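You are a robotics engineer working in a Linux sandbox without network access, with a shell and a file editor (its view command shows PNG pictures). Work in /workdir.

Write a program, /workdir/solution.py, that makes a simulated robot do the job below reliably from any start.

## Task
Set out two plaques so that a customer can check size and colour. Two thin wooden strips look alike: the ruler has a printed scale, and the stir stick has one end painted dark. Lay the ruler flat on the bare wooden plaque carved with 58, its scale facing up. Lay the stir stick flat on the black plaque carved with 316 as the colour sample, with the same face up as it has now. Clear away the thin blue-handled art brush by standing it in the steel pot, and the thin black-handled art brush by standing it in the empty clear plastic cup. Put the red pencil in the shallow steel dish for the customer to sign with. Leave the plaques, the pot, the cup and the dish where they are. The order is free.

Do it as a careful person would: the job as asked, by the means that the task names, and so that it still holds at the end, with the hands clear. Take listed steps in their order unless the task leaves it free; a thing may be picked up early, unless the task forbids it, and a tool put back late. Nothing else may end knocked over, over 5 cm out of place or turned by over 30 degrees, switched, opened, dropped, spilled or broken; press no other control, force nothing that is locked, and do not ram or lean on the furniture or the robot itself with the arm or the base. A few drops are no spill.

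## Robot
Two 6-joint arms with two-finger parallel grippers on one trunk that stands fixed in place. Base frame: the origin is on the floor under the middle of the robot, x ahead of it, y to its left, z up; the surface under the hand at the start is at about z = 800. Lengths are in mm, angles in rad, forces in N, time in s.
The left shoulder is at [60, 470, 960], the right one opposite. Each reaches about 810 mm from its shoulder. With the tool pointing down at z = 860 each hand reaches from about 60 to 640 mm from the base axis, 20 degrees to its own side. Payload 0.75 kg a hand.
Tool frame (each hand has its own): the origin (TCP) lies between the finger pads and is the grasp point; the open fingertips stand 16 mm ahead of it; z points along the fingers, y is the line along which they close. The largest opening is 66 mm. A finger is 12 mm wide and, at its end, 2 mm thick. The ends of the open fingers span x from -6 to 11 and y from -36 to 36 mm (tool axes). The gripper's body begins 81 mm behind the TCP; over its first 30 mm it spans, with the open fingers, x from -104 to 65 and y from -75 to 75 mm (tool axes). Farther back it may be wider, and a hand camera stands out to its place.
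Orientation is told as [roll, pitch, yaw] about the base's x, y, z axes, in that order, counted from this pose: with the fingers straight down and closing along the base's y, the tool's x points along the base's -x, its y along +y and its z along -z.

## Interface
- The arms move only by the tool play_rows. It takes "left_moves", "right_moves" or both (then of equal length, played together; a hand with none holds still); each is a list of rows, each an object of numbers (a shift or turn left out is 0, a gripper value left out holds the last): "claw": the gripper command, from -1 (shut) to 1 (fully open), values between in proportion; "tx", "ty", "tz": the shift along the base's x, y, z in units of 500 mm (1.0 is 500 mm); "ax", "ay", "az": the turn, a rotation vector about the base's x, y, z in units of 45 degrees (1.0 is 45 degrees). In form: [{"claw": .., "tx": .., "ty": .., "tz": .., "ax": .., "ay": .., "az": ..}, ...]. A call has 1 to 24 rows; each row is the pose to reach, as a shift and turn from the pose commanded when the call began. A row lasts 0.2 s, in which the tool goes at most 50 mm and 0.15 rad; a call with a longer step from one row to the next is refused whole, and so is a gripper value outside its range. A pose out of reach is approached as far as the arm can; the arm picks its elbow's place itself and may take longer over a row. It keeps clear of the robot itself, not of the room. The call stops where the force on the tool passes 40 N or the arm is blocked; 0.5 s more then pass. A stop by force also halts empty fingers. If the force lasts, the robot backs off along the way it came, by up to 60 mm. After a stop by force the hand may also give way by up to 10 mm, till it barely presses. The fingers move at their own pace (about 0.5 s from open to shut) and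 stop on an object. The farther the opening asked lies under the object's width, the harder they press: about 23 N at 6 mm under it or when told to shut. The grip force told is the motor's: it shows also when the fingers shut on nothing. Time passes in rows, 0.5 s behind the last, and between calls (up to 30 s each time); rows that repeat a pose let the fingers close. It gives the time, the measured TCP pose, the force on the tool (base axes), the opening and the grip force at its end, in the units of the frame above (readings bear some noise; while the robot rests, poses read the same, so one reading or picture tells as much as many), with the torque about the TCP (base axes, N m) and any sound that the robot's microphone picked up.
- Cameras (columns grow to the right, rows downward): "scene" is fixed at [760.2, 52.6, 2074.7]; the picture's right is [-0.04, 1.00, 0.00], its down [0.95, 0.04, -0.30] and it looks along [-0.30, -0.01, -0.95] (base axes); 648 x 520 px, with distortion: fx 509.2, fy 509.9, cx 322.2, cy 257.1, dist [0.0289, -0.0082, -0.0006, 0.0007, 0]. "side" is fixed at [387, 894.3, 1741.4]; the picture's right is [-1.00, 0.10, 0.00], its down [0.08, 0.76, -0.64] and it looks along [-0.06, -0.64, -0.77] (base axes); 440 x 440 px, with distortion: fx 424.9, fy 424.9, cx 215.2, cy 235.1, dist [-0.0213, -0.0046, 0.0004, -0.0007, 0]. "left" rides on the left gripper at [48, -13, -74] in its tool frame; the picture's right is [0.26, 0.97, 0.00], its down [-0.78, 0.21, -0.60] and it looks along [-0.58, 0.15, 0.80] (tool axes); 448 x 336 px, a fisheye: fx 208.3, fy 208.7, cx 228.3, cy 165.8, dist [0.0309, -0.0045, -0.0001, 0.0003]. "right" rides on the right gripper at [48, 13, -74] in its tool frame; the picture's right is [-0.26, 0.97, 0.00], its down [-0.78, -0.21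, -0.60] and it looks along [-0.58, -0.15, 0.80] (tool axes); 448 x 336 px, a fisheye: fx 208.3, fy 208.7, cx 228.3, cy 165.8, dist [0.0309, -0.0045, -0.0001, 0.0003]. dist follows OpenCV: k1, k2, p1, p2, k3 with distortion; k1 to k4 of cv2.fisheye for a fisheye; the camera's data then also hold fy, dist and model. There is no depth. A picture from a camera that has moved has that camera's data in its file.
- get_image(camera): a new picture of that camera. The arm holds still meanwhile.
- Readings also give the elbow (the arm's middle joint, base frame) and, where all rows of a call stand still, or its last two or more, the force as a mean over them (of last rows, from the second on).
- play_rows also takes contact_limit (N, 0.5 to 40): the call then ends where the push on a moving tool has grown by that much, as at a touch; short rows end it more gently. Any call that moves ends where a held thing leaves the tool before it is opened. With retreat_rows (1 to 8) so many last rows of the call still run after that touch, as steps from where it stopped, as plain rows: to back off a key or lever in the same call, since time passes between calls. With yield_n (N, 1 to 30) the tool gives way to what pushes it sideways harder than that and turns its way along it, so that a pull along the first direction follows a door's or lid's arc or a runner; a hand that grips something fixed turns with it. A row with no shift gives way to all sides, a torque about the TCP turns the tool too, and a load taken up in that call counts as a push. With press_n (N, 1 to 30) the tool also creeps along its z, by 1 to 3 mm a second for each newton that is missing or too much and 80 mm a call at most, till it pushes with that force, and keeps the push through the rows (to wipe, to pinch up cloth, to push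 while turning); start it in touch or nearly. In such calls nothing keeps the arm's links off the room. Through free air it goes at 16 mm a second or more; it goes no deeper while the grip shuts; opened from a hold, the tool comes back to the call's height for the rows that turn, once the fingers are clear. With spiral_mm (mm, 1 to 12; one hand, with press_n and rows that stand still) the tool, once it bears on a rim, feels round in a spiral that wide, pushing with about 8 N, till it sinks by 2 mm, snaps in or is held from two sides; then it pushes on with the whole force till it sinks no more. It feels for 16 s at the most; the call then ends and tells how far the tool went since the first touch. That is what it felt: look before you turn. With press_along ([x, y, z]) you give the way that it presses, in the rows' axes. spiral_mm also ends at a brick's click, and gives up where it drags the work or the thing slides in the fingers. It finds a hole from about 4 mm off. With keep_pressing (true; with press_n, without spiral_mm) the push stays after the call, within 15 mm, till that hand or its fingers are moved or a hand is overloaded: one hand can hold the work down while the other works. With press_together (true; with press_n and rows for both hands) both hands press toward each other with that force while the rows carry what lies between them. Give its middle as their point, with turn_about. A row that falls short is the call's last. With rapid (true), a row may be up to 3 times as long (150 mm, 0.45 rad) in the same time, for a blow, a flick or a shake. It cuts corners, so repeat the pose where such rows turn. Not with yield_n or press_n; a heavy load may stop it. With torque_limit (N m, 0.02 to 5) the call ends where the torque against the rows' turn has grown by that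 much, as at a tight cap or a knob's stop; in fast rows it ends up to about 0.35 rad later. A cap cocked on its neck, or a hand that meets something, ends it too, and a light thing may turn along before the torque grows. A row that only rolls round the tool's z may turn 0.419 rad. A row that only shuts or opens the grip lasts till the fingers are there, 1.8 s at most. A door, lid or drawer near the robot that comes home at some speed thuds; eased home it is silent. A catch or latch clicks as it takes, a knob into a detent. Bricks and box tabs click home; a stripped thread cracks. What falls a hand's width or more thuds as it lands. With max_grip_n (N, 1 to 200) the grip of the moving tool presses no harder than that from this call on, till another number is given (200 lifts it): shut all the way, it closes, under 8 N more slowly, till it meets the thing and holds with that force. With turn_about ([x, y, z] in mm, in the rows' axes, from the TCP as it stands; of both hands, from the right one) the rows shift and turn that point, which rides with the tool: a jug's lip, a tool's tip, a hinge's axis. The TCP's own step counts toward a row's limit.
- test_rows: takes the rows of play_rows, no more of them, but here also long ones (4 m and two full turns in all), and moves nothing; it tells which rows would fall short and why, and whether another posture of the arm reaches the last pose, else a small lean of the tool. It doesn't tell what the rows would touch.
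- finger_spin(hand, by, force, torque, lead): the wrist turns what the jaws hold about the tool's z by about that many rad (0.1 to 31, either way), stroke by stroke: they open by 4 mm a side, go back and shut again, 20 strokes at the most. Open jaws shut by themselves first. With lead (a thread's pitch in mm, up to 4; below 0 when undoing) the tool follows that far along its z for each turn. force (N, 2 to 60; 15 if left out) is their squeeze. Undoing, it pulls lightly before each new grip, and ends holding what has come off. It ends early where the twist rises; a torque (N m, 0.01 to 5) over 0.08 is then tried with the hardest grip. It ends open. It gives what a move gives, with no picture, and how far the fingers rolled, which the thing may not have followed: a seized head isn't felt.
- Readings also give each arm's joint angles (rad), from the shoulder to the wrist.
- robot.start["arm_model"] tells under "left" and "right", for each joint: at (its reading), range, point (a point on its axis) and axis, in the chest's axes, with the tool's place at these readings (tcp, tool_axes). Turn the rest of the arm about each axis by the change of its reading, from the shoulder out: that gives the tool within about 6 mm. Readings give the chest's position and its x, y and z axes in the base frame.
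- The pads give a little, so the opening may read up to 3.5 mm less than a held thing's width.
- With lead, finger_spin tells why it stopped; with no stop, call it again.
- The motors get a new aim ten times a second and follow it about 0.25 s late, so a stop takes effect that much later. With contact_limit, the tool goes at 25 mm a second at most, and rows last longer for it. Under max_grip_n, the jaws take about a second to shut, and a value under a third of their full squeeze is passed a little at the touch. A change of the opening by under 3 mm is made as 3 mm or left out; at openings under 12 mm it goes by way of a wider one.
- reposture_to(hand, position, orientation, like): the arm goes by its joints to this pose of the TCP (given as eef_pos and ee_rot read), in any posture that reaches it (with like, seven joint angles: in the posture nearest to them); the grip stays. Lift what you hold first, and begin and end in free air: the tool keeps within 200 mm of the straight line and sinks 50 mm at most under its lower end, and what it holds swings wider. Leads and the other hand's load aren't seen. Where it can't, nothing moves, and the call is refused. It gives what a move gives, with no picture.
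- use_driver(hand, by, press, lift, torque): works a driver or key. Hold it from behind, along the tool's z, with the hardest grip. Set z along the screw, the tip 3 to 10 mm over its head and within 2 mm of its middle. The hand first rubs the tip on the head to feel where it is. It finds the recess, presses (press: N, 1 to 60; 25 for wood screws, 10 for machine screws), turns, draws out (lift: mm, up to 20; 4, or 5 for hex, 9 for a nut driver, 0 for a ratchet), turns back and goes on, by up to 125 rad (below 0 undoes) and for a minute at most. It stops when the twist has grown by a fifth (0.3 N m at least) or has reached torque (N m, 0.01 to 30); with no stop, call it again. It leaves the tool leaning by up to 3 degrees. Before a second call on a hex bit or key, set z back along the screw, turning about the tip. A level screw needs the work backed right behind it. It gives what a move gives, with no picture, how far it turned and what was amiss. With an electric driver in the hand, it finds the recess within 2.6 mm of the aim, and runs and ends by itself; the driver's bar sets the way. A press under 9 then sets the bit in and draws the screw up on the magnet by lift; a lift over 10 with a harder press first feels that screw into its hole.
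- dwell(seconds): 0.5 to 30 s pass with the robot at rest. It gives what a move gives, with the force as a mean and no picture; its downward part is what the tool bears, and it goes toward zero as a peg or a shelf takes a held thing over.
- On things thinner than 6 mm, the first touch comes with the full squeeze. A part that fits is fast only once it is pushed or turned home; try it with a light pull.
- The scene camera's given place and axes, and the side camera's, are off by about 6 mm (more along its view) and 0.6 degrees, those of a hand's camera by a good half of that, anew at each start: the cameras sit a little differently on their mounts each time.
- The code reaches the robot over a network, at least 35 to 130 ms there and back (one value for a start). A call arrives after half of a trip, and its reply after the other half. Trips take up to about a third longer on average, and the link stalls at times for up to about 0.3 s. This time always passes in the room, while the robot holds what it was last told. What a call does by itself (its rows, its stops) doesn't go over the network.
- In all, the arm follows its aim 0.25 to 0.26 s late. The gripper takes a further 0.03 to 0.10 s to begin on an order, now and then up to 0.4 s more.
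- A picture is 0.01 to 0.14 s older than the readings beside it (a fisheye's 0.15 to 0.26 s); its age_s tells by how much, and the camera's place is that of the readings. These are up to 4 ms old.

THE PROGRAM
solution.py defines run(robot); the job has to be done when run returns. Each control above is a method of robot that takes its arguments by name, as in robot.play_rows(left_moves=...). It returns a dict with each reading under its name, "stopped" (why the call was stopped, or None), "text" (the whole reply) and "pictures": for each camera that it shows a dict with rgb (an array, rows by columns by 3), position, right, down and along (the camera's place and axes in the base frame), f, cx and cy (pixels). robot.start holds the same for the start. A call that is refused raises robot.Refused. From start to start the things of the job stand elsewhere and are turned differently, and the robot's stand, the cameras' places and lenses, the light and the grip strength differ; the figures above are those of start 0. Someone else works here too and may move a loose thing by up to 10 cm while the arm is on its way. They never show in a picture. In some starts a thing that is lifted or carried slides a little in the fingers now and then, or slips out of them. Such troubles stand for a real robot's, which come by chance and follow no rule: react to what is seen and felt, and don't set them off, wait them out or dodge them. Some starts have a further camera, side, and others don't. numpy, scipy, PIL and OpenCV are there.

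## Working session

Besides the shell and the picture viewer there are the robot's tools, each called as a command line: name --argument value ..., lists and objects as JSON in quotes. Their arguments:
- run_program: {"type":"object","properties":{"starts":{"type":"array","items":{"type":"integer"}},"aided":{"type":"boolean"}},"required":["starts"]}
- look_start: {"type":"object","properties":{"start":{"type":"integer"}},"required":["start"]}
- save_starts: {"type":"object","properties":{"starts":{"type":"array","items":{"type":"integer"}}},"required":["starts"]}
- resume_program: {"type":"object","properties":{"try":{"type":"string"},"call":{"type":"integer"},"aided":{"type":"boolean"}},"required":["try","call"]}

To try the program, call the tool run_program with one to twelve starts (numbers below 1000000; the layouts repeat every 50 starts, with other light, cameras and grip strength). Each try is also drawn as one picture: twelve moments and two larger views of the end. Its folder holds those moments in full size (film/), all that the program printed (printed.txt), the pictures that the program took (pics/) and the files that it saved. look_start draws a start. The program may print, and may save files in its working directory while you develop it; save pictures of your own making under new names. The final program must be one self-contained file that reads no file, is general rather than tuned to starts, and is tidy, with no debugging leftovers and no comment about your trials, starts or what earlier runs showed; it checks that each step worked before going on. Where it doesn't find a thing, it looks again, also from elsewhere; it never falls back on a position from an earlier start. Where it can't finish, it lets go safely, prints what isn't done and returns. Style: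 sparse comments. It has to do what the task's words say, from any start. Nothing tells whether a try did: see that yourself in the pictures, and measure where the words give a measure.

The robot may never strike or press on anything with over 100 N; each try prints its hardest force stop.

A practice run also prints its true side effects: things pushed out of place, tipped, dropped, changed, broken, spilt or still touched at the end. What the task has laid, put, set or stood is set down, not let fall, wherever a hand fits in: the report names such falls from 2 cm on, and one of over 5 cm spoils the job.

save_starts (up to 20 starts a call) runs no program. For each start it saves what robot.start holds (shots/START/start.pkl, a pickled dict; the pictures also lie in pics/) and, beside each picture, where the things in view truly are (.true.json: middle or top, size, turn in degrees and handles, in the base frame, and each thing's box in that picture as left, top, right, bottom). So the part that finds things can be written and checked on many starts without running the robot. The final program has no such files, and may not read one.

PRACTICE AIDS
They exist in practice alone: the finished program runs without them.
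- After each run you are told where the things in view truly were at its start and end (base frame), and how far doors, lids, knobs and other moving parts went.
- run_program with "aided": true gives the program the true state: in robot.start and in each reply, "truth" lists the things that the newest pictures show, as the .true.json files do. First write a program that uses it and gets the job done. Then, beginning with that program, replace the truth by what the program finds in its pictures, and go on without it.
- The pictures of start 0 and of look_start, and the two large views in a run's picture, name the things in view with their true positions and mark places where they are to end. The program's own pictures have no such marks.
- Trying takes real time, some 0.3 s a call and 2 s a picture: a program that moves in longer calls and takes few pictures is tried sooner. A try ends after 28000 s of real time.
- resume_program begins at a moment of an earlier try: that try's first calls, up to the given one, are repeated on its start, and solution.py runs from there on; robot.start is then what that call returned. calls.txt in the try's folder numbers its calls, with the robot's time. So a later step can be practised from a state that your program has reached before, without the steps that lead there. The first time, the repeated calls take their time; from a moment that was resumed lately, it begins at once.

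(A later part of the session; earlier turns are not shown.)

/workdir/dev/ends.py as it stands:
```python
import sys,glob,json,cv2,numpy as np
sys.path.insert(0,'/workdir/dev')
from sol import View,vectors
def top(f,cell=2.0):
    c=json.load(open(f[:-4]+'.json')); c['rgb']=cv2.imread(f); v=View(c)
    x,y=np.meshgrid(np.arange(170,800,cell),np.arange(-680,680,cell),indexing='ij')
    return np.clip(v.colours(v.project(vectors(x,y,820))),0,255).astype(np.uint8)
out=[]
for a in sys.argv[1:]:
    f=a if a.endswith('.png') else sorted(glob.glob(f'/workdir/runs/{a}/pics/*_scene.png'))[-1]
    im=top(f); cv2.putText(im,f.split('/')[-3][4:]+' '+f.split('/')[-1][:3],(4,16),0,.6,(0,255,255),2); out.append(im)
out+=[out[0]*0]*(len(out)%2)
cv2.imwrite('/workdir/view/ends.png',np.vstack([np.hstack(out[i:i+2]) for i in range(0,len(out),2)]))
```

View /workdir/view/ends.png

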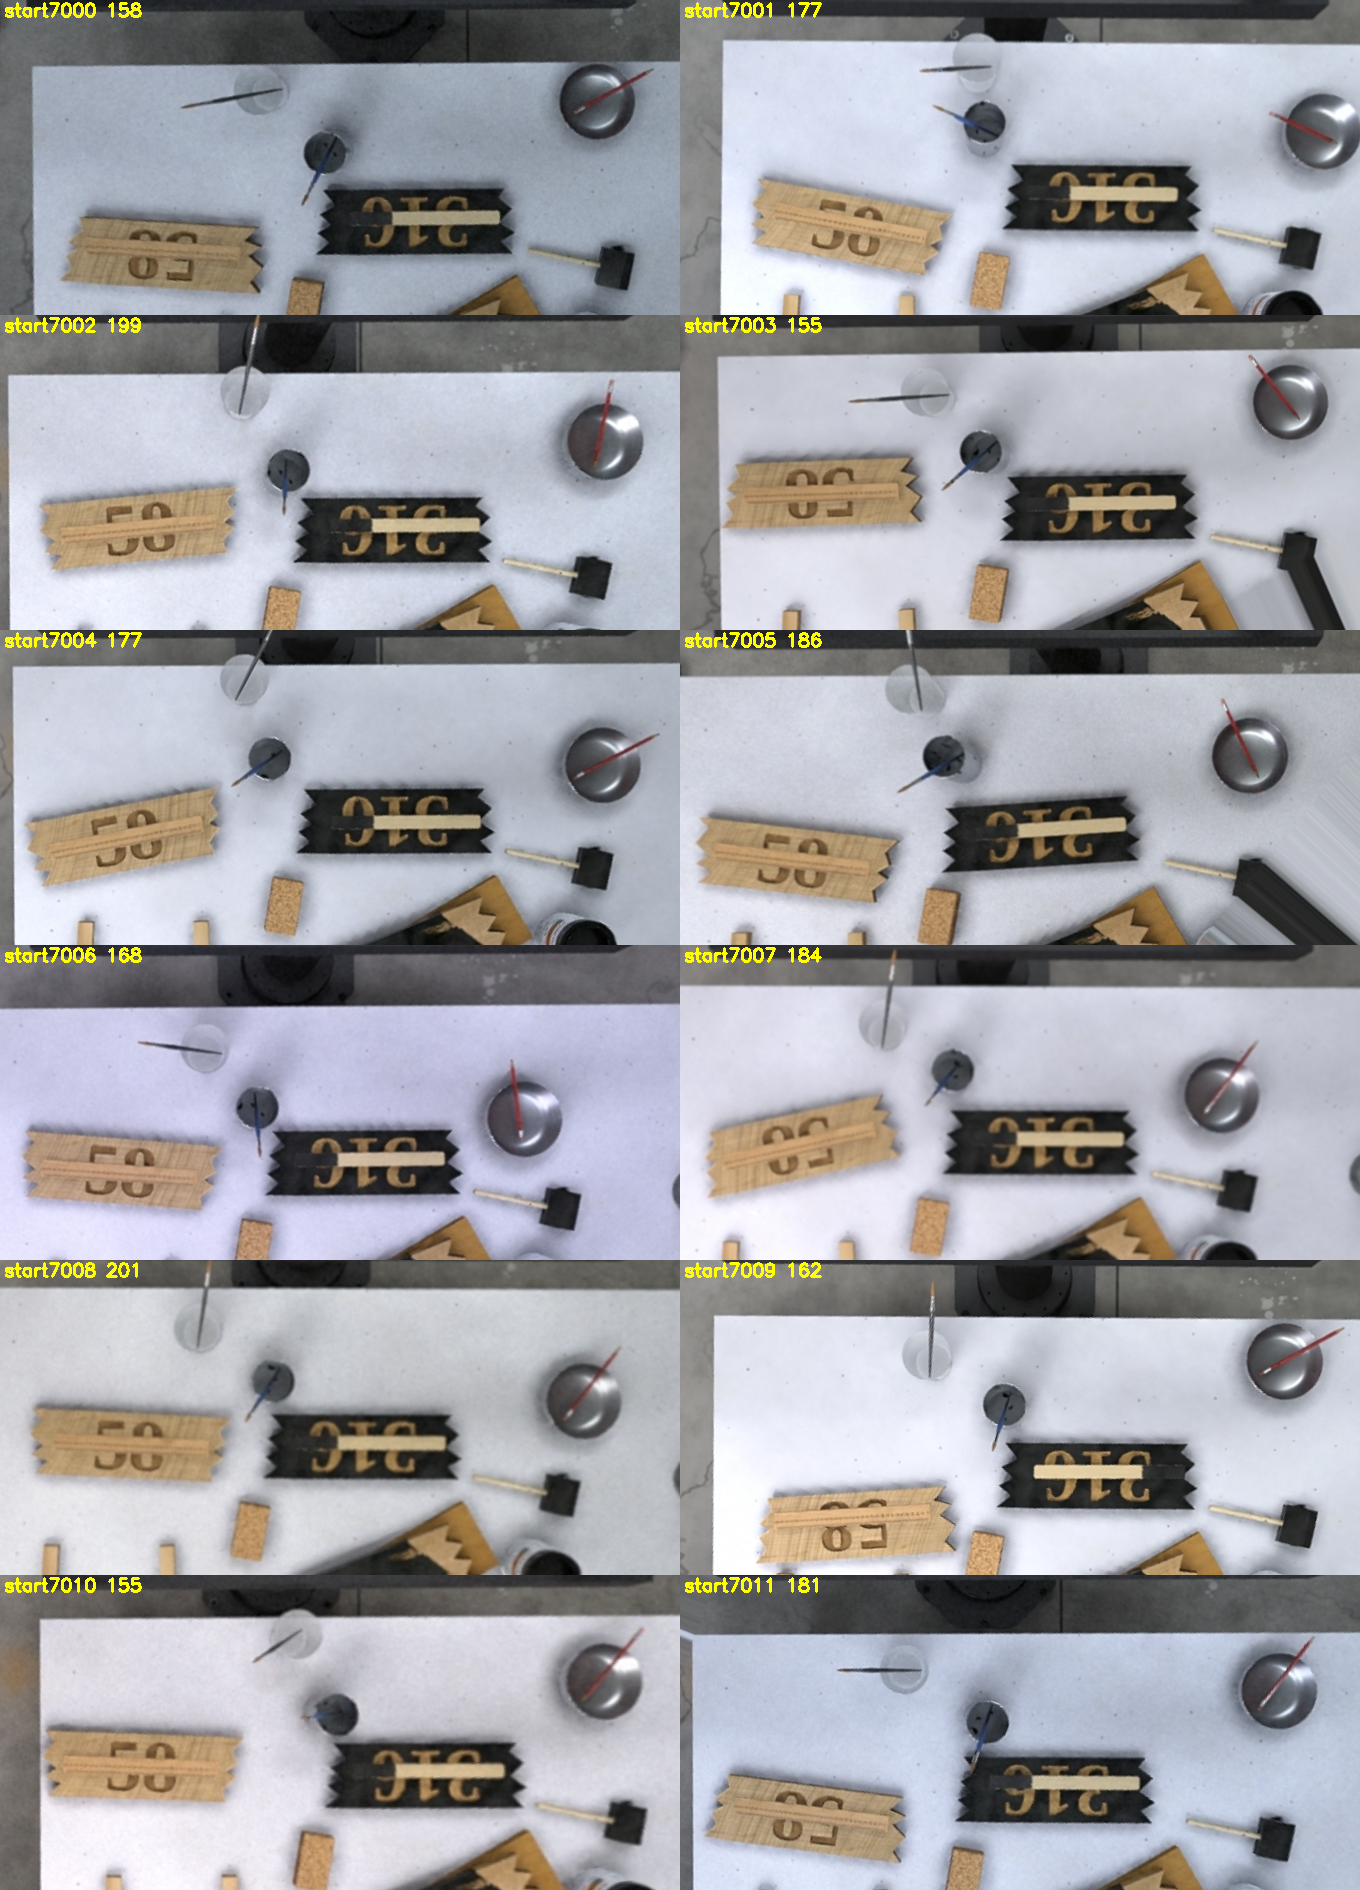

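run_program --starts '[7012,7013,7014,7015,7016,7017,7018,7019,7020,7021,7022,7023]'

```text
start 7012: the program ran to its end; ended at 200 s after 137 calls; force stops 0; side effects: none; picture: runs/064_start7012/film.png
truly, at the start (base frame, mm): ruler middle [449.0, -343.0, 801.0], turned 87.0 degrees; bare plaque middle [574.0, -330.0, 809.0], turned 93.0 degrees; stir stick middle [420.0, 140.0, 802.0], turned -90.0 degrees; black plaque middle [560.0, 110.0, 809.0], turned -90.0 degrees; art brush middle [335.0, 320.0, 805.0], turned 95.0 degrees; brush pot middle [429.0, -99.0, 852.0], turned -1.0 degrees; art brush middle [319.0, -436.0, 805.0], turned -63.0 degrees; mixing cup middle [308.0, -167.0, 843.0], turned 161.0 degrees; pencil middle [283.0, 84.0, 804.0], turned -52.0 degrees; steel parts dish middle [476.0, 474.0, 820.0], turned -111.0 degrees
truly, at the end (base frame, mm): ruler middle [573.0, -333.0, 821.0], turned 92.0 degrees; bare plaque middle [574.0, -330.0, 809.0], turned 93.0 degrees; stir stick middle [551.0, 111.0, 821.0], turned -90.0 degrees; black plaque middle [560.0, 110.0, 809.0], turned -90.0 degrees; art brush middle [453.0, -111.0, 899.0], turned -28.0 degrees; brush pot middle [429.0, -99.0, 852.0], turned -1.0 degrees; art brush middle [306.0, -208.0, 890.0], turned -91.0 degrees; mixing cup middle [308.0, -166.0, 843.0], turned 161.0 degrees; pencil middle [439.0, 464.0, 833.0], turned 14.0 degrees; steel parts dish middle [476.0, 474.0, 820.0], turned -111.0 degrees

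start 7013: the program ran to its end; ended at 261 s after 175 calls; force stops 1, the hardest at 40 N; side effects: none; picture: runs/064_start7013/film.png
truly, at the start (base frame, mm): ruler middle [420.0, -420.0, 801.0], turned -90.0 degrees; bare plaque middle [624.0, -457.0, 809.0], turned -96.0 degrees; stir stick middle [420.0, 90.0, 802.0], turned -90.0 degrees; black plaque middle [560.0, 60.0, 809.0], turned -90.0 degrees; art brush middle [356.0, 114.0, 805.0], turned 100.0 degrees; brush pot middle [471.0, -209.0, 852.0], turned -117.0 degrees; art brush middle [304.0, -413.0, 805.0], turned -67.0 degrees; mixing cup middle [315.0, -234.0, 843.0], turned 99.0 degrees; pencil middle [273.0, -71.0, 804.0], turned 83.0 degrees; steel parts dish middle [480.0, 412.0, 820.0], turned 175.0 degrees; wide foam brush head middle [658.0, 459.0, 812.0]; wide foam brush middle [640.0, 378.0, 808.0], turned 78.0 degrees; rinsing tub middle [625.0, 745.0, 847.0], turned -90.0 degrees
truly, at the end (base frame, mm): ruler middle [624.0, -459.0, 821.0], turned -96.0 degrees; bare plaque middle [624.0, -457.0, 809.0], turned -96.0 degrees; stir stick middle [551.0, 85.0, 821.0], turned -90.0 degrees; black plaque middle [560.0, 60.0, 809.0], turned -90.0 degrees; art brush middle [490.0, -228.0, 899.0], turned -42.0 degrees; brush pot middle [471.0, -209.0, 852.0], turned -117.0 degrees; art brush middle [315.0, -274.0, 891.0], turned -89.0 degrees; mixing cup middle [315.0, -233.0, 843.0], turned 99.0 degrees; pencil middle [453.0, 440.0, 834.0], turned 135.0 degrees; steel parts dish middle [480.0, 412.0, 820.0], turned 175.0 degrees
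Trying again: the blue brush is not where it was.

start 7014: the program ran to its end; ended at 207 s after 130 calls; force stops 0; side effects: none; picture: runs/064_start7014/film.png
truly, at the start (base frame, mm): ruler middle [420.0, -320.0, 801.0], turned -90.0 degrees; bare plaque middle [554.0, -323.0, 809.0], turned 100.0 degrees; stir stick middle [379.0, 218.0, 802.0], turned 93.0 degrees; black plaque middle [554.0, 132.0, 809.0], turned -91.0 degrees; art brush middle [340.0, 280.0, 805.0], turned -90.0 degrees; brush pot middle [378.0, -18.0, 852.0], turned 176.0 degrees; art brush middle [339.0, -382.0, 805.0], turned 112.0 degrees; mixing cup middle [307.0, -158.0, 843.0], turned -59.0 degrees; pencil middle [302.0, 170.0, 804.0], turned -78.0 degrees; steel parts dish middle [468.0, 468.0, 820.0], turned 172.0 degrees
truly, at the end (base frame, mm): ruler middle [553.0, -319.0, 821.0], turned -80.0 degrees; bare plaque middle [554.0, -323.0, 809.0], turned 100.0 degrees; stir stick middle [556.0, 137.0, 821.0], turned -91.0 degrees; black plaque middle [554.0, 132.0, 809.0], turned -91.0 degrees; art brush middle [370.0, -43.0, 899.0], turned -106.0 degrees; brush pot middle [378.0, -18.0, 852.0], turned 176.0 degrees; art brush middle [295.0, -119.0, 891.0], turned 105.0 degrees; mixing cup middle [307.0, -159.0, 843.0], turned -59.0 degrees; pencil middle [444.0, 484.0, 831.0], turned -31.0 degrees; steel parts dish middle [468.0, 468.0, 820.0], turned 172.0 degrees

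start 7015: the program ran to its end; ended at 238 s after 154 calls; force stops 1, the hardest at 40 N; side effects: none; picture: runs/064_start7015/film.png
truly, at the start (base frame, mm): ruler middle [445.0, -435.0, 801.0], turned -83.0 degrees; bare plaque middle [560.0, -400.0, 809.0], turned -90.0 degrees; stir stick middle [420.0, 90.0, 802.0], turned -90.0 degrees; black plaque middle [560.0, 60.0, 809.0], turned -90.0 degrees; art brush middle [319.0, 258.0, 805.0], turned 0.0 degrees; brush pot middle [422.0, -127.0, 852.0], turned 79.0 degrees; art brush middle [320.0, -408.0, 805.0], turned 64.0 degrees; mixing cup middle [289.0, -210.0, 843.0], turned 36.0 degrees; pencil middle [334.0, 23.0, 804.0], turned -69.0 degrees; steel parts dish middle [472.0, 500.0, 820.0], turned 111.0 degrees
truly, at the end (base frame, mm): ruler middle [560.0, -395.0, 821.0], turned -90.0 degrees; bare plaque middle [560.0, -400.0, 809.0], turned -90.0 degrees; stir stick middle [549.0, 88.0, 821.0], turned -90.0 degrees; black plaque middle [560.0, 60.0, 809.0], turned -90.0 degrees; art brush middle [446.0, -138.0, 899.0], turned -27.0 degrees; brush pot middle [422.0, -127.0, 852.0], turned 79.0 degrees; art brush middle [250.0, -199.0, 890.0], turned 166.0 degrees; mixing cup middle [289.0, -210.0, 843.0], turned 36.0 degrees; pencil middle [436.0, 497.0, 833.0], turned 1.0 degrees; steel parts dish middle [472.0, 500.0, 820.0], turned 111.0 degrees

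start 7016: the program ran to its end; ended at 245 s after 159 calls; force stops 0; side effects: none; picture: runs/064_start7016/film.png
truly, at the start (base frame, mm): ruler middle [377.0, -378.0, 801.0], turned -90.0 degrees; bare plaque middle [514.0, -384.0, 809.0], turned 94.0 degrees; stir stick middle [392.0, 126.0, 802.0], turned 95.0 degrees; black plaque middle [510.0, 110.0, 809.0], turned -90.0 degrees; art brush middle [222.0, 259.0, 805.0], turned 89.0 degrees; brush pot middle [400.0, -110.0, 852.0], turned -90.0 degrees; art brush middle [302.0, -449.0, 805.0], turned 106.0 degrees; mixing cup middle [264.0, -130.0, 843.0], turned 129.0 degrees; pencil middle [265.0, 38.0, 804.0], turned -139.0 degrees; steel parts dish middle [310.0, 477.0, 820.0], turned -83.0 degrees
truly, at the end (base frame, mm): ruler middle [513.0, -391.0, 821.0], turned -86.0 degrees; bare plaque middle [514.0, -384.0, 809.0], turned 94.0 degrees; stir stick middle [508.0, 116.0, 821.0], turned 90.0 degrees; black plaque middle [509.0, 111.0, 809.0], turned -90.0 degrees; art brush middle [400.0, -137.0, 899.0], turned -91.0 degrees; brush pot middle [400.0, -110.0, 852.0], turned -90.0 degrees; art brush middle [285.0, -165.0, 891.0], turned -60.0 degrees; mixing cup middle [264.0, -130.0, 843.0], turned 129.0 degrees; pencil middle [277.0, 497.0, 833.0], turned -31.0 degrees; steel parts dish middle [310.0, 477.0, 820.0], turned -83.0 degrees
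Trying again: the black plaque is not where it was.

start 7017: the program ran to its end; ended at 212 s after 134 calls; force stops 0; side effects: none; picture: runs/064_start7017/film.png
truly, at the start (base frame, mm): ruler middle [445.0, -355.0, 801.0], turned -92.0 degrees; bare plaque middle [645.0, -325.0, 809.0], turned -96.0 degrees; stir stick middle [438.0, 200.0, 802.0], turned -93.0 degrees; black plaque middle [560.0, 161.0, 809.0], turned -90.0 degrees; art brush middle [326.0, 322.0, 805.0], turned 94.0 degrees; brush pot middle [434.0, -49.0, 852.0], turned 82.0 degrees; art brush middle [376.0, -480.0, 805.0], turned 89.0 degrees; mixing cup middle [277.0, -150.0, 843.0], turned -6.0 degrees; pencil middle [350.0, 90.0, 804.0], turned 62.0 degrees; steel parts dish middle [476.0, 554.0, 820.0], turned 175.0 degrees
truly, at the end (base frame, mm): ruler middle [634.0, -322.0, 821.0], turned -96.0 degrees; bare plaque middle [645.0, -325.0, 809.0], turned -96.0 degrees; stir stick middle [550.0, 161.0, 821.0], turned -90.0 degrees; black plaque middle [560.0, 161.0, 809.0], turned -90.0 degrees; art brush middle [459.0, -59.0, 899.0], turned -14.0 degrees; brush pot middle [434.0, -49.0, 852.0], turned 82.0 degrees; art brush middle [237.0, -146.0, 890.0], turned 175.0 degrees; mixing cup middle [278.0, -150.0, 843.0], turned -6.0 degrees; pencil middle [453.0, 589.0, 834.0], turned 120.0 degrees; steel parts dish middle [476.0, 554.0, 820.0], turned 175.0 degrees

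start 7018: the program ran to its end; ended at 258 s after 163 calls; force stops 0; side effects: none; picture: runs/064_start7018/film.png
truly, at the start (base frame, mm): ruler middle [424.0, -439.0, 801.0], turned -90.0 degrees; bare plaque middle [624.0, -440.0, 809.0], turned -91.0 degrees; stir stick middle [446.0, 54.0, 802.0], turned 84.0 degrees; black plaque middle [560.0, 110.0, 809.0], turned -90.0 degrees; art brush middle [305.0, 203.0, 805.0], turned 51.0 degrees; brush pot middle [446.0, -183.0, 852.0], turned -15.0 degrees; art brush middle [400.0, -477.0, 805.0], turned -90.0 degrees; mixing cup middle [326.0, -225.0, 843.0], turned 13.0 degrees; pencil middle [284.0, -16.0, 804.0], turned 81.0 degrees; steel parts dish middle [408.0, 485.0, 820.0], turned 29.0 degrees
truly, at the end (base frame, mm): ruler middle [612.0, -442.0, 821.0], turned -92.0 degrees; bare plaque middle [624.0, -440.0, 809.0], turned -91.0 degrees; stir stick middle [550.0, 116.0, 821.0], turned 90.0 degrees; black plaque middle [560.0, 110.0, 809.0], turned -90.0 degrees; art brush middle [456.0, -208.0, 899.0], turned -64.0 degrees; brush pot middle [446.0, -183.0, 852.0], turned -15.0 degrees; art brush middle [327.0, -266.0, 890.0], turned -89.0 degrees; mixing cup middle [326.0, -225.0, 843.0], turned 13.0 degrees; pencil middle [376.0, 500.0, 833.0], turned 149.0 degrees; steel parts dish middle [408.0, 485.0, 820.0], turned 29.0 degrees
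Trying again: the blue brush is not where it was.

start 7019: the program ran to its end; ended at 233 s after 155 calls; force stops 0; side effects: none; picture: runs/064_start7019/film.png
truly, at the start (base frame, mm): ruler middle [462.0, -414.0, 801.0], turned -100.0 degrees; bare plaque middle [610.0, -350.0, 809.0], turned -90.0 degrees; stir stick middle [484.0, 102.0, 802.0], turned -94.0 degrees; black plaque middle [610.0, 110.0, 809.0], turned -90.0 degrees; art brush middle [353.0, 304.0, 805.0], turned -98.0 degrees; brush pot middle [500.0, -110.0, 852.0], turned -90.0 degrees; art brush middle [324.0, -446.0, 805.0], turned 80.0 degrees; mixing cup middle [347.0, -161.0, 843.0], turned 92.0 degrees; pencil middle [388.0, -26.0, 804.0], turned 52.0 degrees; steel parts dish middle [501.0, 477.0, 820.0], turned 63.0 degrees
truly, at the end (base frame, mm): ruler middle [611.0, -348.0, 821.0], turned -90.0 degrees; bare plaque middle [610.0, -350.0, 809.0], turned -90.0 degrees; stir stick middle [601.0, 126.0, 821.0], turned -90.0 degrees; black plaque middle [610.0, 111.0, 809.0], turned -90.0 degrees; art brush middle [526.0, -116.0, 899.0], turned -13.0 degrees; brush pot middle [500.0, -110.0, 852.0], turned -90.0 degrees; art brush middle [306.0, -161.0, 891.0], turned -179.0 degrees; mixing cup middle [347.0, -161.0, 843.0], turned 92.0 degrees; pencil middle [493.0, 513.0, 833.0], turned 104.0 degrees; steel parts dish middle [501.0, 477.0, 820.0], turned 63.0 degrees
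truly, parts that move: right table drawer slides from 0 (shut) to 320 (open) mm: 0 at the start, 0 to 0 on the way, 0 at the end; middle table drawer slides from 0 (shut) to 320 (open) mm: 0 at the start, 0 to 0 on the way, 0 at the end

start 7020: the program ran to its end; ended at 305 s after 193 calls; force stops 0; side effects: none; picture: runs/064_start7020/film.png
truly, at the start (base frame, mm): ruler middle [420.0, -370.0, 801.0], turned -90.0 degrees; bare plaque middle [562.0, -450.0, 809.0], turned -88.0 degrees; stir stick middle [452.0, 141.0, 802.0], turned -90.0 degrees; black plaque middle [560.0, 111.0, 809.0], turned -90.0 degrees; art brush middle [314.0, 241.0, 805.0], turned 94.0 degrees; brush pot middle [473.0, -166.0, 852.0], turned 83.0 degrees; art brush middle [300.0, -395.0, 805.0], turned 86.0 degrees; mixing cup middle [296.0, -185.0, 843.0], turned -108.0 degrees; pencil middle [386.0, -68.0, 804.0], turned -180.0 degrees; steel parts dish middle [482.0, 460.0, 820.0], turned -175.0 degrees
truly, at the end (base frame, mm): ruler middle [562.0, -452.0, 821.0], turned -89.0 degrees; bare plaque middle [562.0, -450.0, 809.0], turned -88.0 degrees; stir stick middle [553.0, 132.0, 821.0], turned -90.0 degrees; black plaque middle [560.0, 111.0, 809.0], turned -90.0 degrees; art brush middle [496.0, -178.0, 899.0], turned -27.0 degrees; brush pot middle [473.0, -166.0, 852.0], turned 83.0 degrees; art brush middle [257.0, -194.0, 890.0], turned -163.0 degrees; mixing cup middle [297.0, -185.0, 843.0], turned -108.0 degrees; pencil middle [459.0, 426.0, 834.0], turned -120.0 degrees; steel parts dish middle [482.0, 460.0, 820.0], turned -175.0 degrees
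Trying again: the ruler is not where it was.
Trying again: the pencil has shifted in the fingers.

start 7021: the program ran to its end; ended at 228 s after 143 calls; force stops 1, the hardest at 40 N; side effects: none; picture: runs/064_start7021/film.png
truly, at the start (base frame, mm): ruler middle [411.0, -338.0, 801.0], turned -82.0 degrees; bare plaque middle [610.0, -460.0, 809.0], turned 88.0 degrees; stir stick middle [446.0, 112.0, 802.0], turned 90.0 degrees; black plaque middle [560.0, 111.0, 809.0], turned -90.0 degrees; art brush middle [306.0, 273.0, 805.0], turned 136.0 degrees; brush pot middle [403.0, -96.0, 852.0], turned 90.0 degrees; art brush middle [298.0, -519.0, 805.0], turned 118.0 degrees; mixing cup middle [294.0, -216.0, 843.0], turned 66.0 degrees; pencil middle [301.0, -17.0, 804.0], turned 76.0 degrees; steel parts dish middle [353.0, 476.0, 820.0], turned 86.0 degrees
truly, at the end (base frame, mm): ruler middle [611.0, -462.0, 821.0], turned -92.0 degrees; bare plaque middle [610.0, -460.0, 809.0], turned 88.0 degrees; stir stick middle [550.0, 127.0, 821.0], turned 90.0 degrees; black plaque middle [560.0, 111.0, 809.0], turned -90.0 degrees; art brush middle [402.0, -123.0, 898.0], turned -88.0 degrees; brush pot middle [403.0, -96.0, 852.0], turned 90.0 degrees; art brush middle [304.0, -256.0, 891.0], turned -75.0 degrees; mixing cup middle [294.0, -216.0, 843.0], turned 66.0 degrees; pencil middle [323.0, 494.0, 833.0], turned 149.0 degrees; steel parts dish middle [353.0, 476.0, 820.0], turned 86.0 degrees
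Trying again: the blue brush is not where it was.

start 7022: the program ran to its end; ended at 214 s after 148 calls; force stops 0; side effects: none; picture: runs/064_start7022/film.png
truly, at the start (base frame, mm): ruler middle [413.0, -424.0, 801.0], turned 89.0 degrees; bare plaque middle [538.0, -381.0, 809.0], turned 97.0 degrees; stir stick middle [450.0, 123.0, 802.0], turned 89.0 degrees; black plaque middle [560.0, 111.0, 809.0], turned -90.0 degrees; art brush middle [262.0, 146.0, 805.0], turned 83.0 degrees; brush pot middle [424.0, -97.0, 852.0], turned 1.0 degrees; art brush middle [299.0, -504.0, 805.0], turned 132.0 degrees; mixing cup middle [309.0, -242.0, 843.0], turned 115.0 degrees; pencil middle [293.0, -79.0, 804.0], turned -139.0 degrees; steel parts dish middle [408.0, 463.0, 820.0], turned -177.0 degrees; right table drawer middle [461.0, -255.0, 701.0], slid to 0.0 (shut 0.0, open 320.0)
truly, at the end (base frame, mm): ruler middle [539.0, -381.0, 821.0], turned 97.0 degrees; bare plaque middle [538.0, -381.0, 809.0], turned 97.0 degrees; stir stick middle [552.0, 128.0, 821.0], turned 90.0 degrees; black plaque middle [560.0, 111.0, 809.0], turned -90.0 degrees; art brush middle [448.0, -108.0, 899.0], turned -25.0 degrees; brush pot middle [424.0, -97.0, 852.0], turned 1.0 degrees; art brush middle [269.0, -243.0, 891.0], turned -179.0 degrees; mixing cup middle [310.0, -242.0, 843.0], turned 115.0 degrees; pencil middle [406.0, 499.0, 833.0], turned -88.0 degrees; steel parts dish middle [408.0, 463.0, 820.0], turned -177.0 degrees
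truly, parts that move: right table drawer slides from 0 (shut) to 320 (open) mm: 0 at the start, 0 to 0 on the way, 0 at the end; middle table drawer slides from 0 (shut) to 320 (open) mm: 0 at the start, 0 to 0 on the way, 0 at the end; left table drawer slides from 0 (shut) to 320 (open) mm: 0 at the start, 0 to 0 on the way, 0 at the end

start 7023: the program ran to its end; ended at 221 s after 144 calls; force stops 0; side effects: none; picture: runs/064_start7023/film.png
truly, at the start (base frame, mm): ruler middle [420.0, -370.0, 801.0], turned -90.0 degrees; bare plaque middle [590.0, -377.0, 809.0], turned 93.0 degrees; stir stick middle [420.0, 140.0, 802.0], turned -90.0 degrees; black plaque middle [560.0, 111.0, 809.0], turned -90.0 degrees; art brush middle [273.0, 265.0, 805.0], turned -71.0 degrees; brush pot middle [410.0, -112.0, 852.0], turned 117.0 degrees; art brush middle [317.0, -422.0, 805.0], turned -52.0 degrees; mixing cup middle [275.0, -147.0, 843.0], turned 178.0 degrees; pencil middle [311.0, 19.0, 804.0], turned -1.0 degrees; steel parts dish middle [459.0, 461.0, 820.0], turned 1.0 degrees
truly, at the end (base frame, mm): ruler middle [591.0, -386.0, 821.0], turned -87.0 degrees; bare plaque middle [590.0, -377.0, 809.0], turned 93.0 degrees; stir stick middle [552.0, 128.0, 821.0], turned -90.0 degrees; black plaque middle [560.0, 111.0, 809.0], turned -90.0 degrees; art brush middle [411.0, -139.0, 899.0], turned -87.0 degrees; brush pot middle [410.0, -112.0, 852.0], turned 117.0 degrees; art brush middle [283.0, -188.0, 890.0], turned -79.0 degrees; mixing cup middle [275.0, -147.0, 843.0], turned 178.0 degrees; pencil middle [451.0, 427.0, 832.0], turned 76.0 degrees; steel parts dish middle [459.0, 461.0, 820.0], turned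 1.0 degrees
Trying again: the pencil is not where it was.
```

```bash
cd /workdir; python dev/ends.py $(cd runs; ls -d 064_start*); head -12 runs/064_start7015/calls.txt | cut -c1-220; for r in 063_start7007 064_start7013 064_start7015 064_start7021; do echo == $r; grep -n -i "stop\|40" runs/$r/calls.txt | head -5 | cut -c1-200; done
```

```text
1 3.1 s play_rows
2 6.1 s play_rows
3 6.2 s get_image
4 12.3 s play_rows
5 12.3 s get_image
6 14.0 s play_rows
7 14.1 s get_image
8 16.2 s play_rows
9 17.4 s play_rows
10 18.4 s play_rows
11 18.5 s get_image
12 20.1 s play_rows
== 063_start7007
40:40 65.3 s get_image
140:140 222.0 s play_rows
154:154 240.6 s play_rows
== 064_start7013
40:40 60.2 s play_rows
98:98 140.7 s play_rows
99:99 140.8 s get_image
140:140 212.3 s get_image
== 064_start7015
40:40 61.5 s play_rows
90:90 140.8 s play_rows
91:91 140.9 s get_image
140:140 222.1 s play_rows
== 064_start7021
40:40 65.0 s play_rows
140:140 222.9 s play_rows
```

View /workdir/view/ends.png

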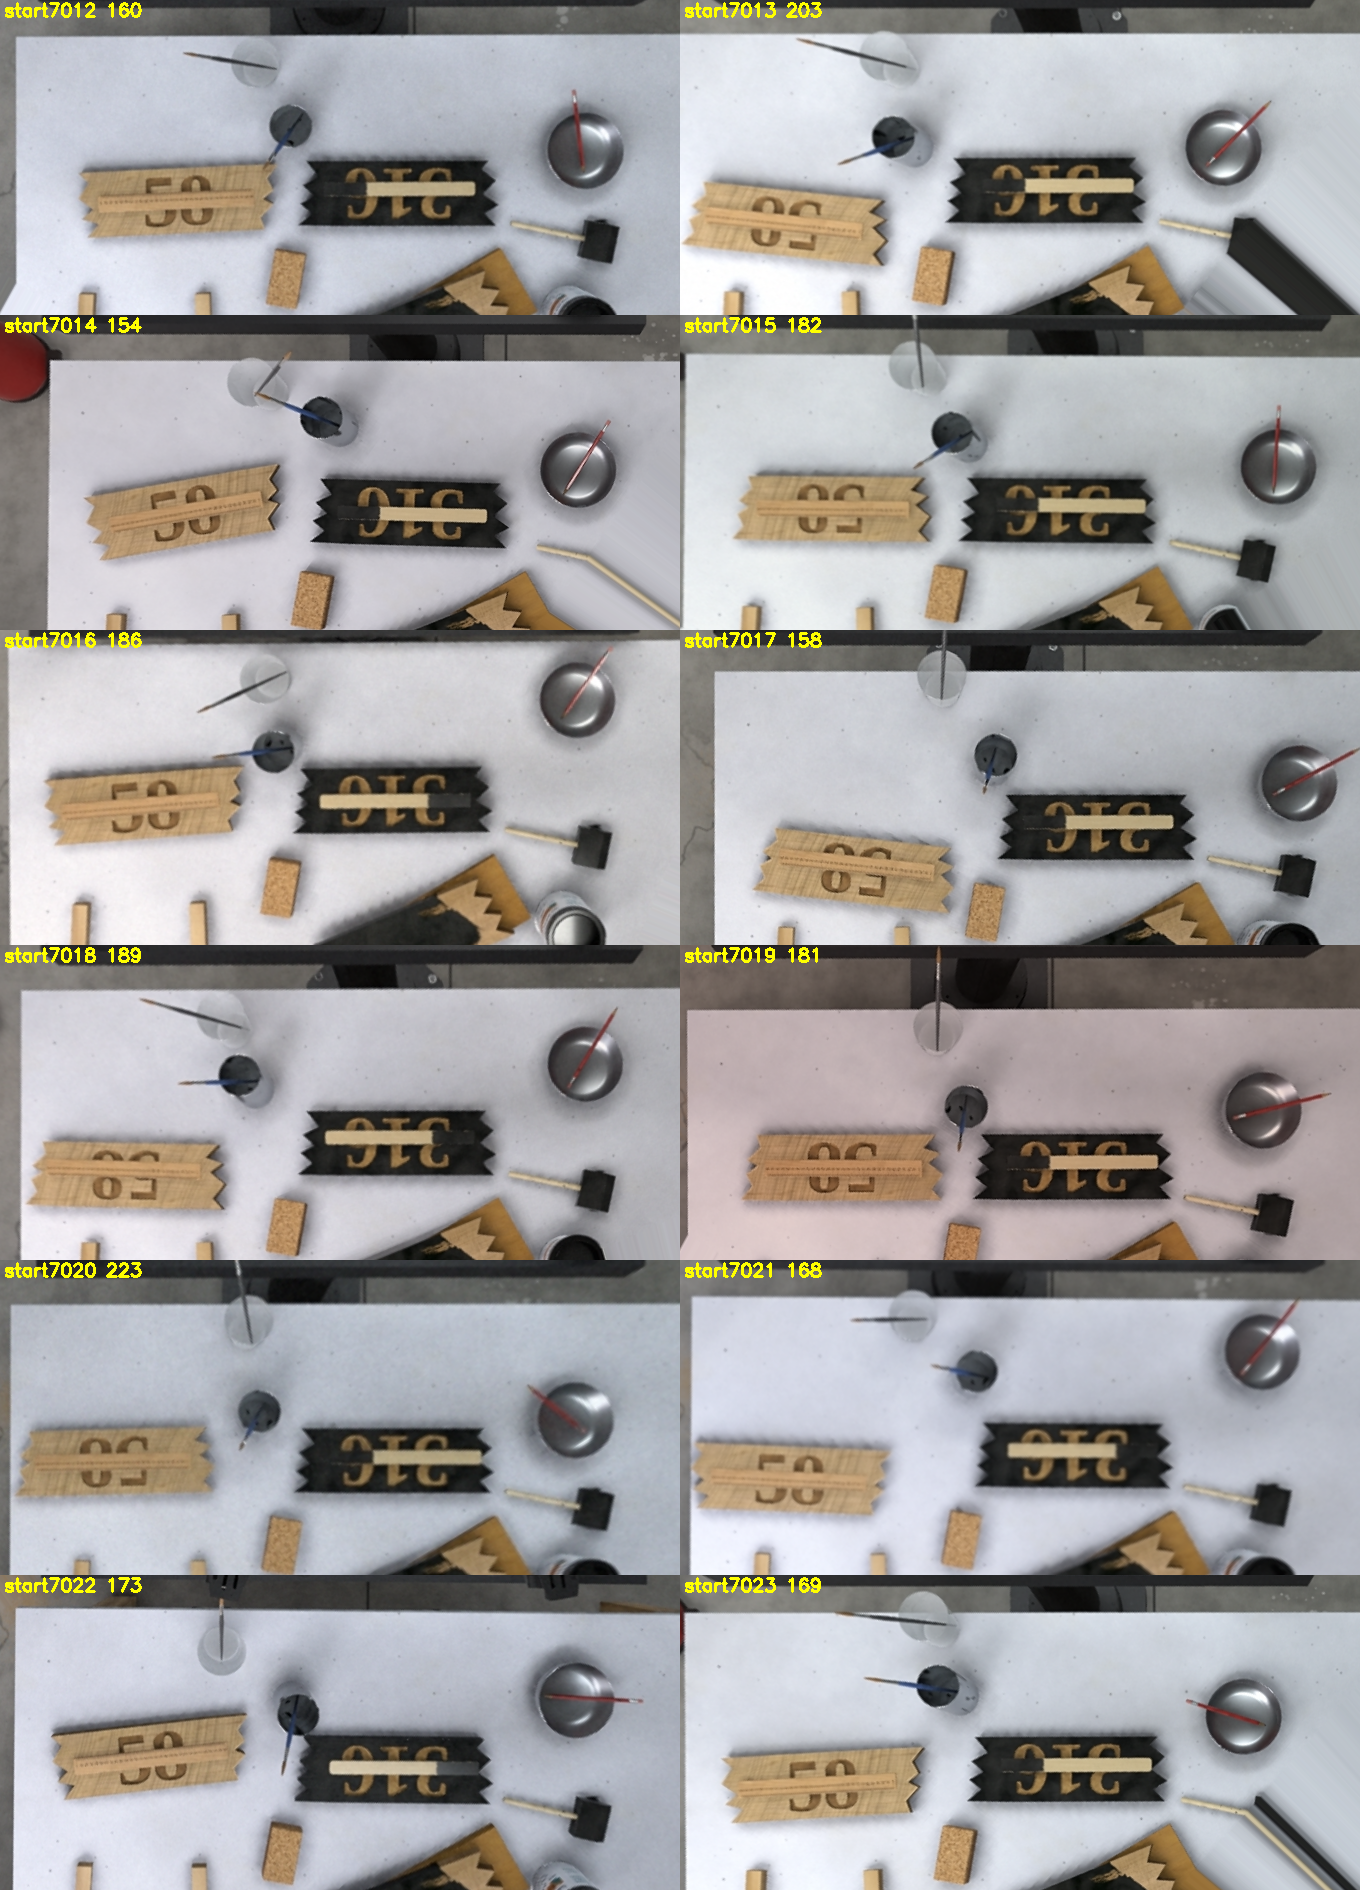

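```bash
cd /workdir/runs; for f in $(ls -d 04*_start* 05*_start* 06*_start*); do [ -f $f/log.txt ] && grep -H -i "TEXT.*\(force\|stopp\)" $f/log.txt | cut -c1-200 | head -2; done | tail -25; ls -d 04*_start*/log.txt 05*_start*/log.txt 06*_start*/log.txt | wc -l
```

```text
045_start1/log.txt:[150] TEXT stopped in row 1 (left hand): the force on the tool passed its limit at 40 N (the readings are from after the stop); the commanded pose is now the measured one
045_start12/log.txt:[108] TEXT stopped in row 1 (left hand): the force on the tool passed its limit at 40 N (the readings are from after the stop); the commanded pose is now the measured one
046_start2002/log.txt:[18] TEXT stopped in row 5 (right hand): the held thing left the tool; the commanded pose is now the measured one
046_start2010/log.txt:[13] TEXT stopped in row 1 (right hand): the force on the tool passed its limit at 40 N (the readings are from after the stop); the commanded pose is now the measured one
046_start2010/log.txt:[15] TEXT stopped in row 7 (right hand): the held thing left the tool; the commanded pose is now the measured one
046_start2018/log.txt:[39] TEXT stopped in row 6 (left hand): the held thing left the tool; the commanded pose is now the measured one
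046_start2043/log.txt:[115] TEXT stopped in row 1 (right hand): the force on the tool passed its limit at 40 N (the readings are from after the stop); the commanded pose is now the measured one
047_start2005/log.txt:[150] TEXT stopped in row 1 (right hand): the force on the tool passed its limit at 40 N (the readings are from after the stop); the commanded pose is now the measured one
047_start2023/log.txt:[122] TEXT stopped in row 1 (right hand): the force on the tool passed its limit at 40 N (the readings are from after the stop); the commanded pose is now the measured one
052_start4003/log.txt:[45] TEXT stopped in row 11 (left hand): the held thing left the tool; the commanded pose is now the measured one
052_start4007/log.txt:[60] TEXT stopped in row 2 (left hand): the held thing left the tool; the commanded pose is now the measured one
052_start4008/log.txt:[65] TEXT stopped in row 7 (left hand): the held thing left the tool; the commanded pose is now the measured one
052_start4008/log.txt:[78] TEXT stopped in row 7 (left hand): the held thing left the tool; the commanded pose is now the measured one
052_start4010/log.txt:[61] TEXT stopped in row 7 (left hand): the held thing left the tool; the commanded pose is now the measured one
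052_start4011/log.txt:[81] TEXT stopped in row 7 (left hand): the held thing left the tool; the commanded pose is now the measured one
052_start4011/log.txt:[96] TEXT stopped in row 11 (left hand): the held thing left the tool; the commanded pose is now the measured one
053_start4016/log.txt:[94] TEXT stopped in row 1 (left hand): the force on the tool passed its limit at 40 N (the readings are from after the stop); the commanded pose is now the measured one
053_start4016/log.txt:[102] TEXT stopped in row 5 (left hand): the held thing left the tool; the commanded pose is now the measured one
055_start4016/log.txt:[143] TEXT stopped in row 1 (left hand): the force on the tool passed its limit at 40 N (the readings are from after the stop); the commanded pose is now the measured one
055_start4025/log.txt:[79] TEXT stopped in row 1 (left hand): the force on the tool passed its limit at 40 N (the readings are from after the stop); the commanded pose is now the measured one
061_start6039/log.txt:[145] TEXT stopped in row 1 (right hand): the force on the tool passed its limit at 40 N (the readings are from after the stop); the commanded pose is now the measured one
061_start6040/log.txt:[39] TEXT stopped in row 1 (right hand): the held thing left the tool; the commanded pose is now the measured one
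061_start6040/log.txt:[214] TEXT stopped in row 1 (right hand): the force on the tool passed its limit at 40 N (the readings are from after the stop); the commanded pose is now the measured one
062_start6034/log.txt:[60] TEXT stopped in row 3 (right hand): the held thing left the tool; the commanded pose is now the measured one
062_start6040/log.txt:[16] TEXT stopped in row 6 (right hand): the held thing left the tool; the commanded pose is now the measured one
92
```

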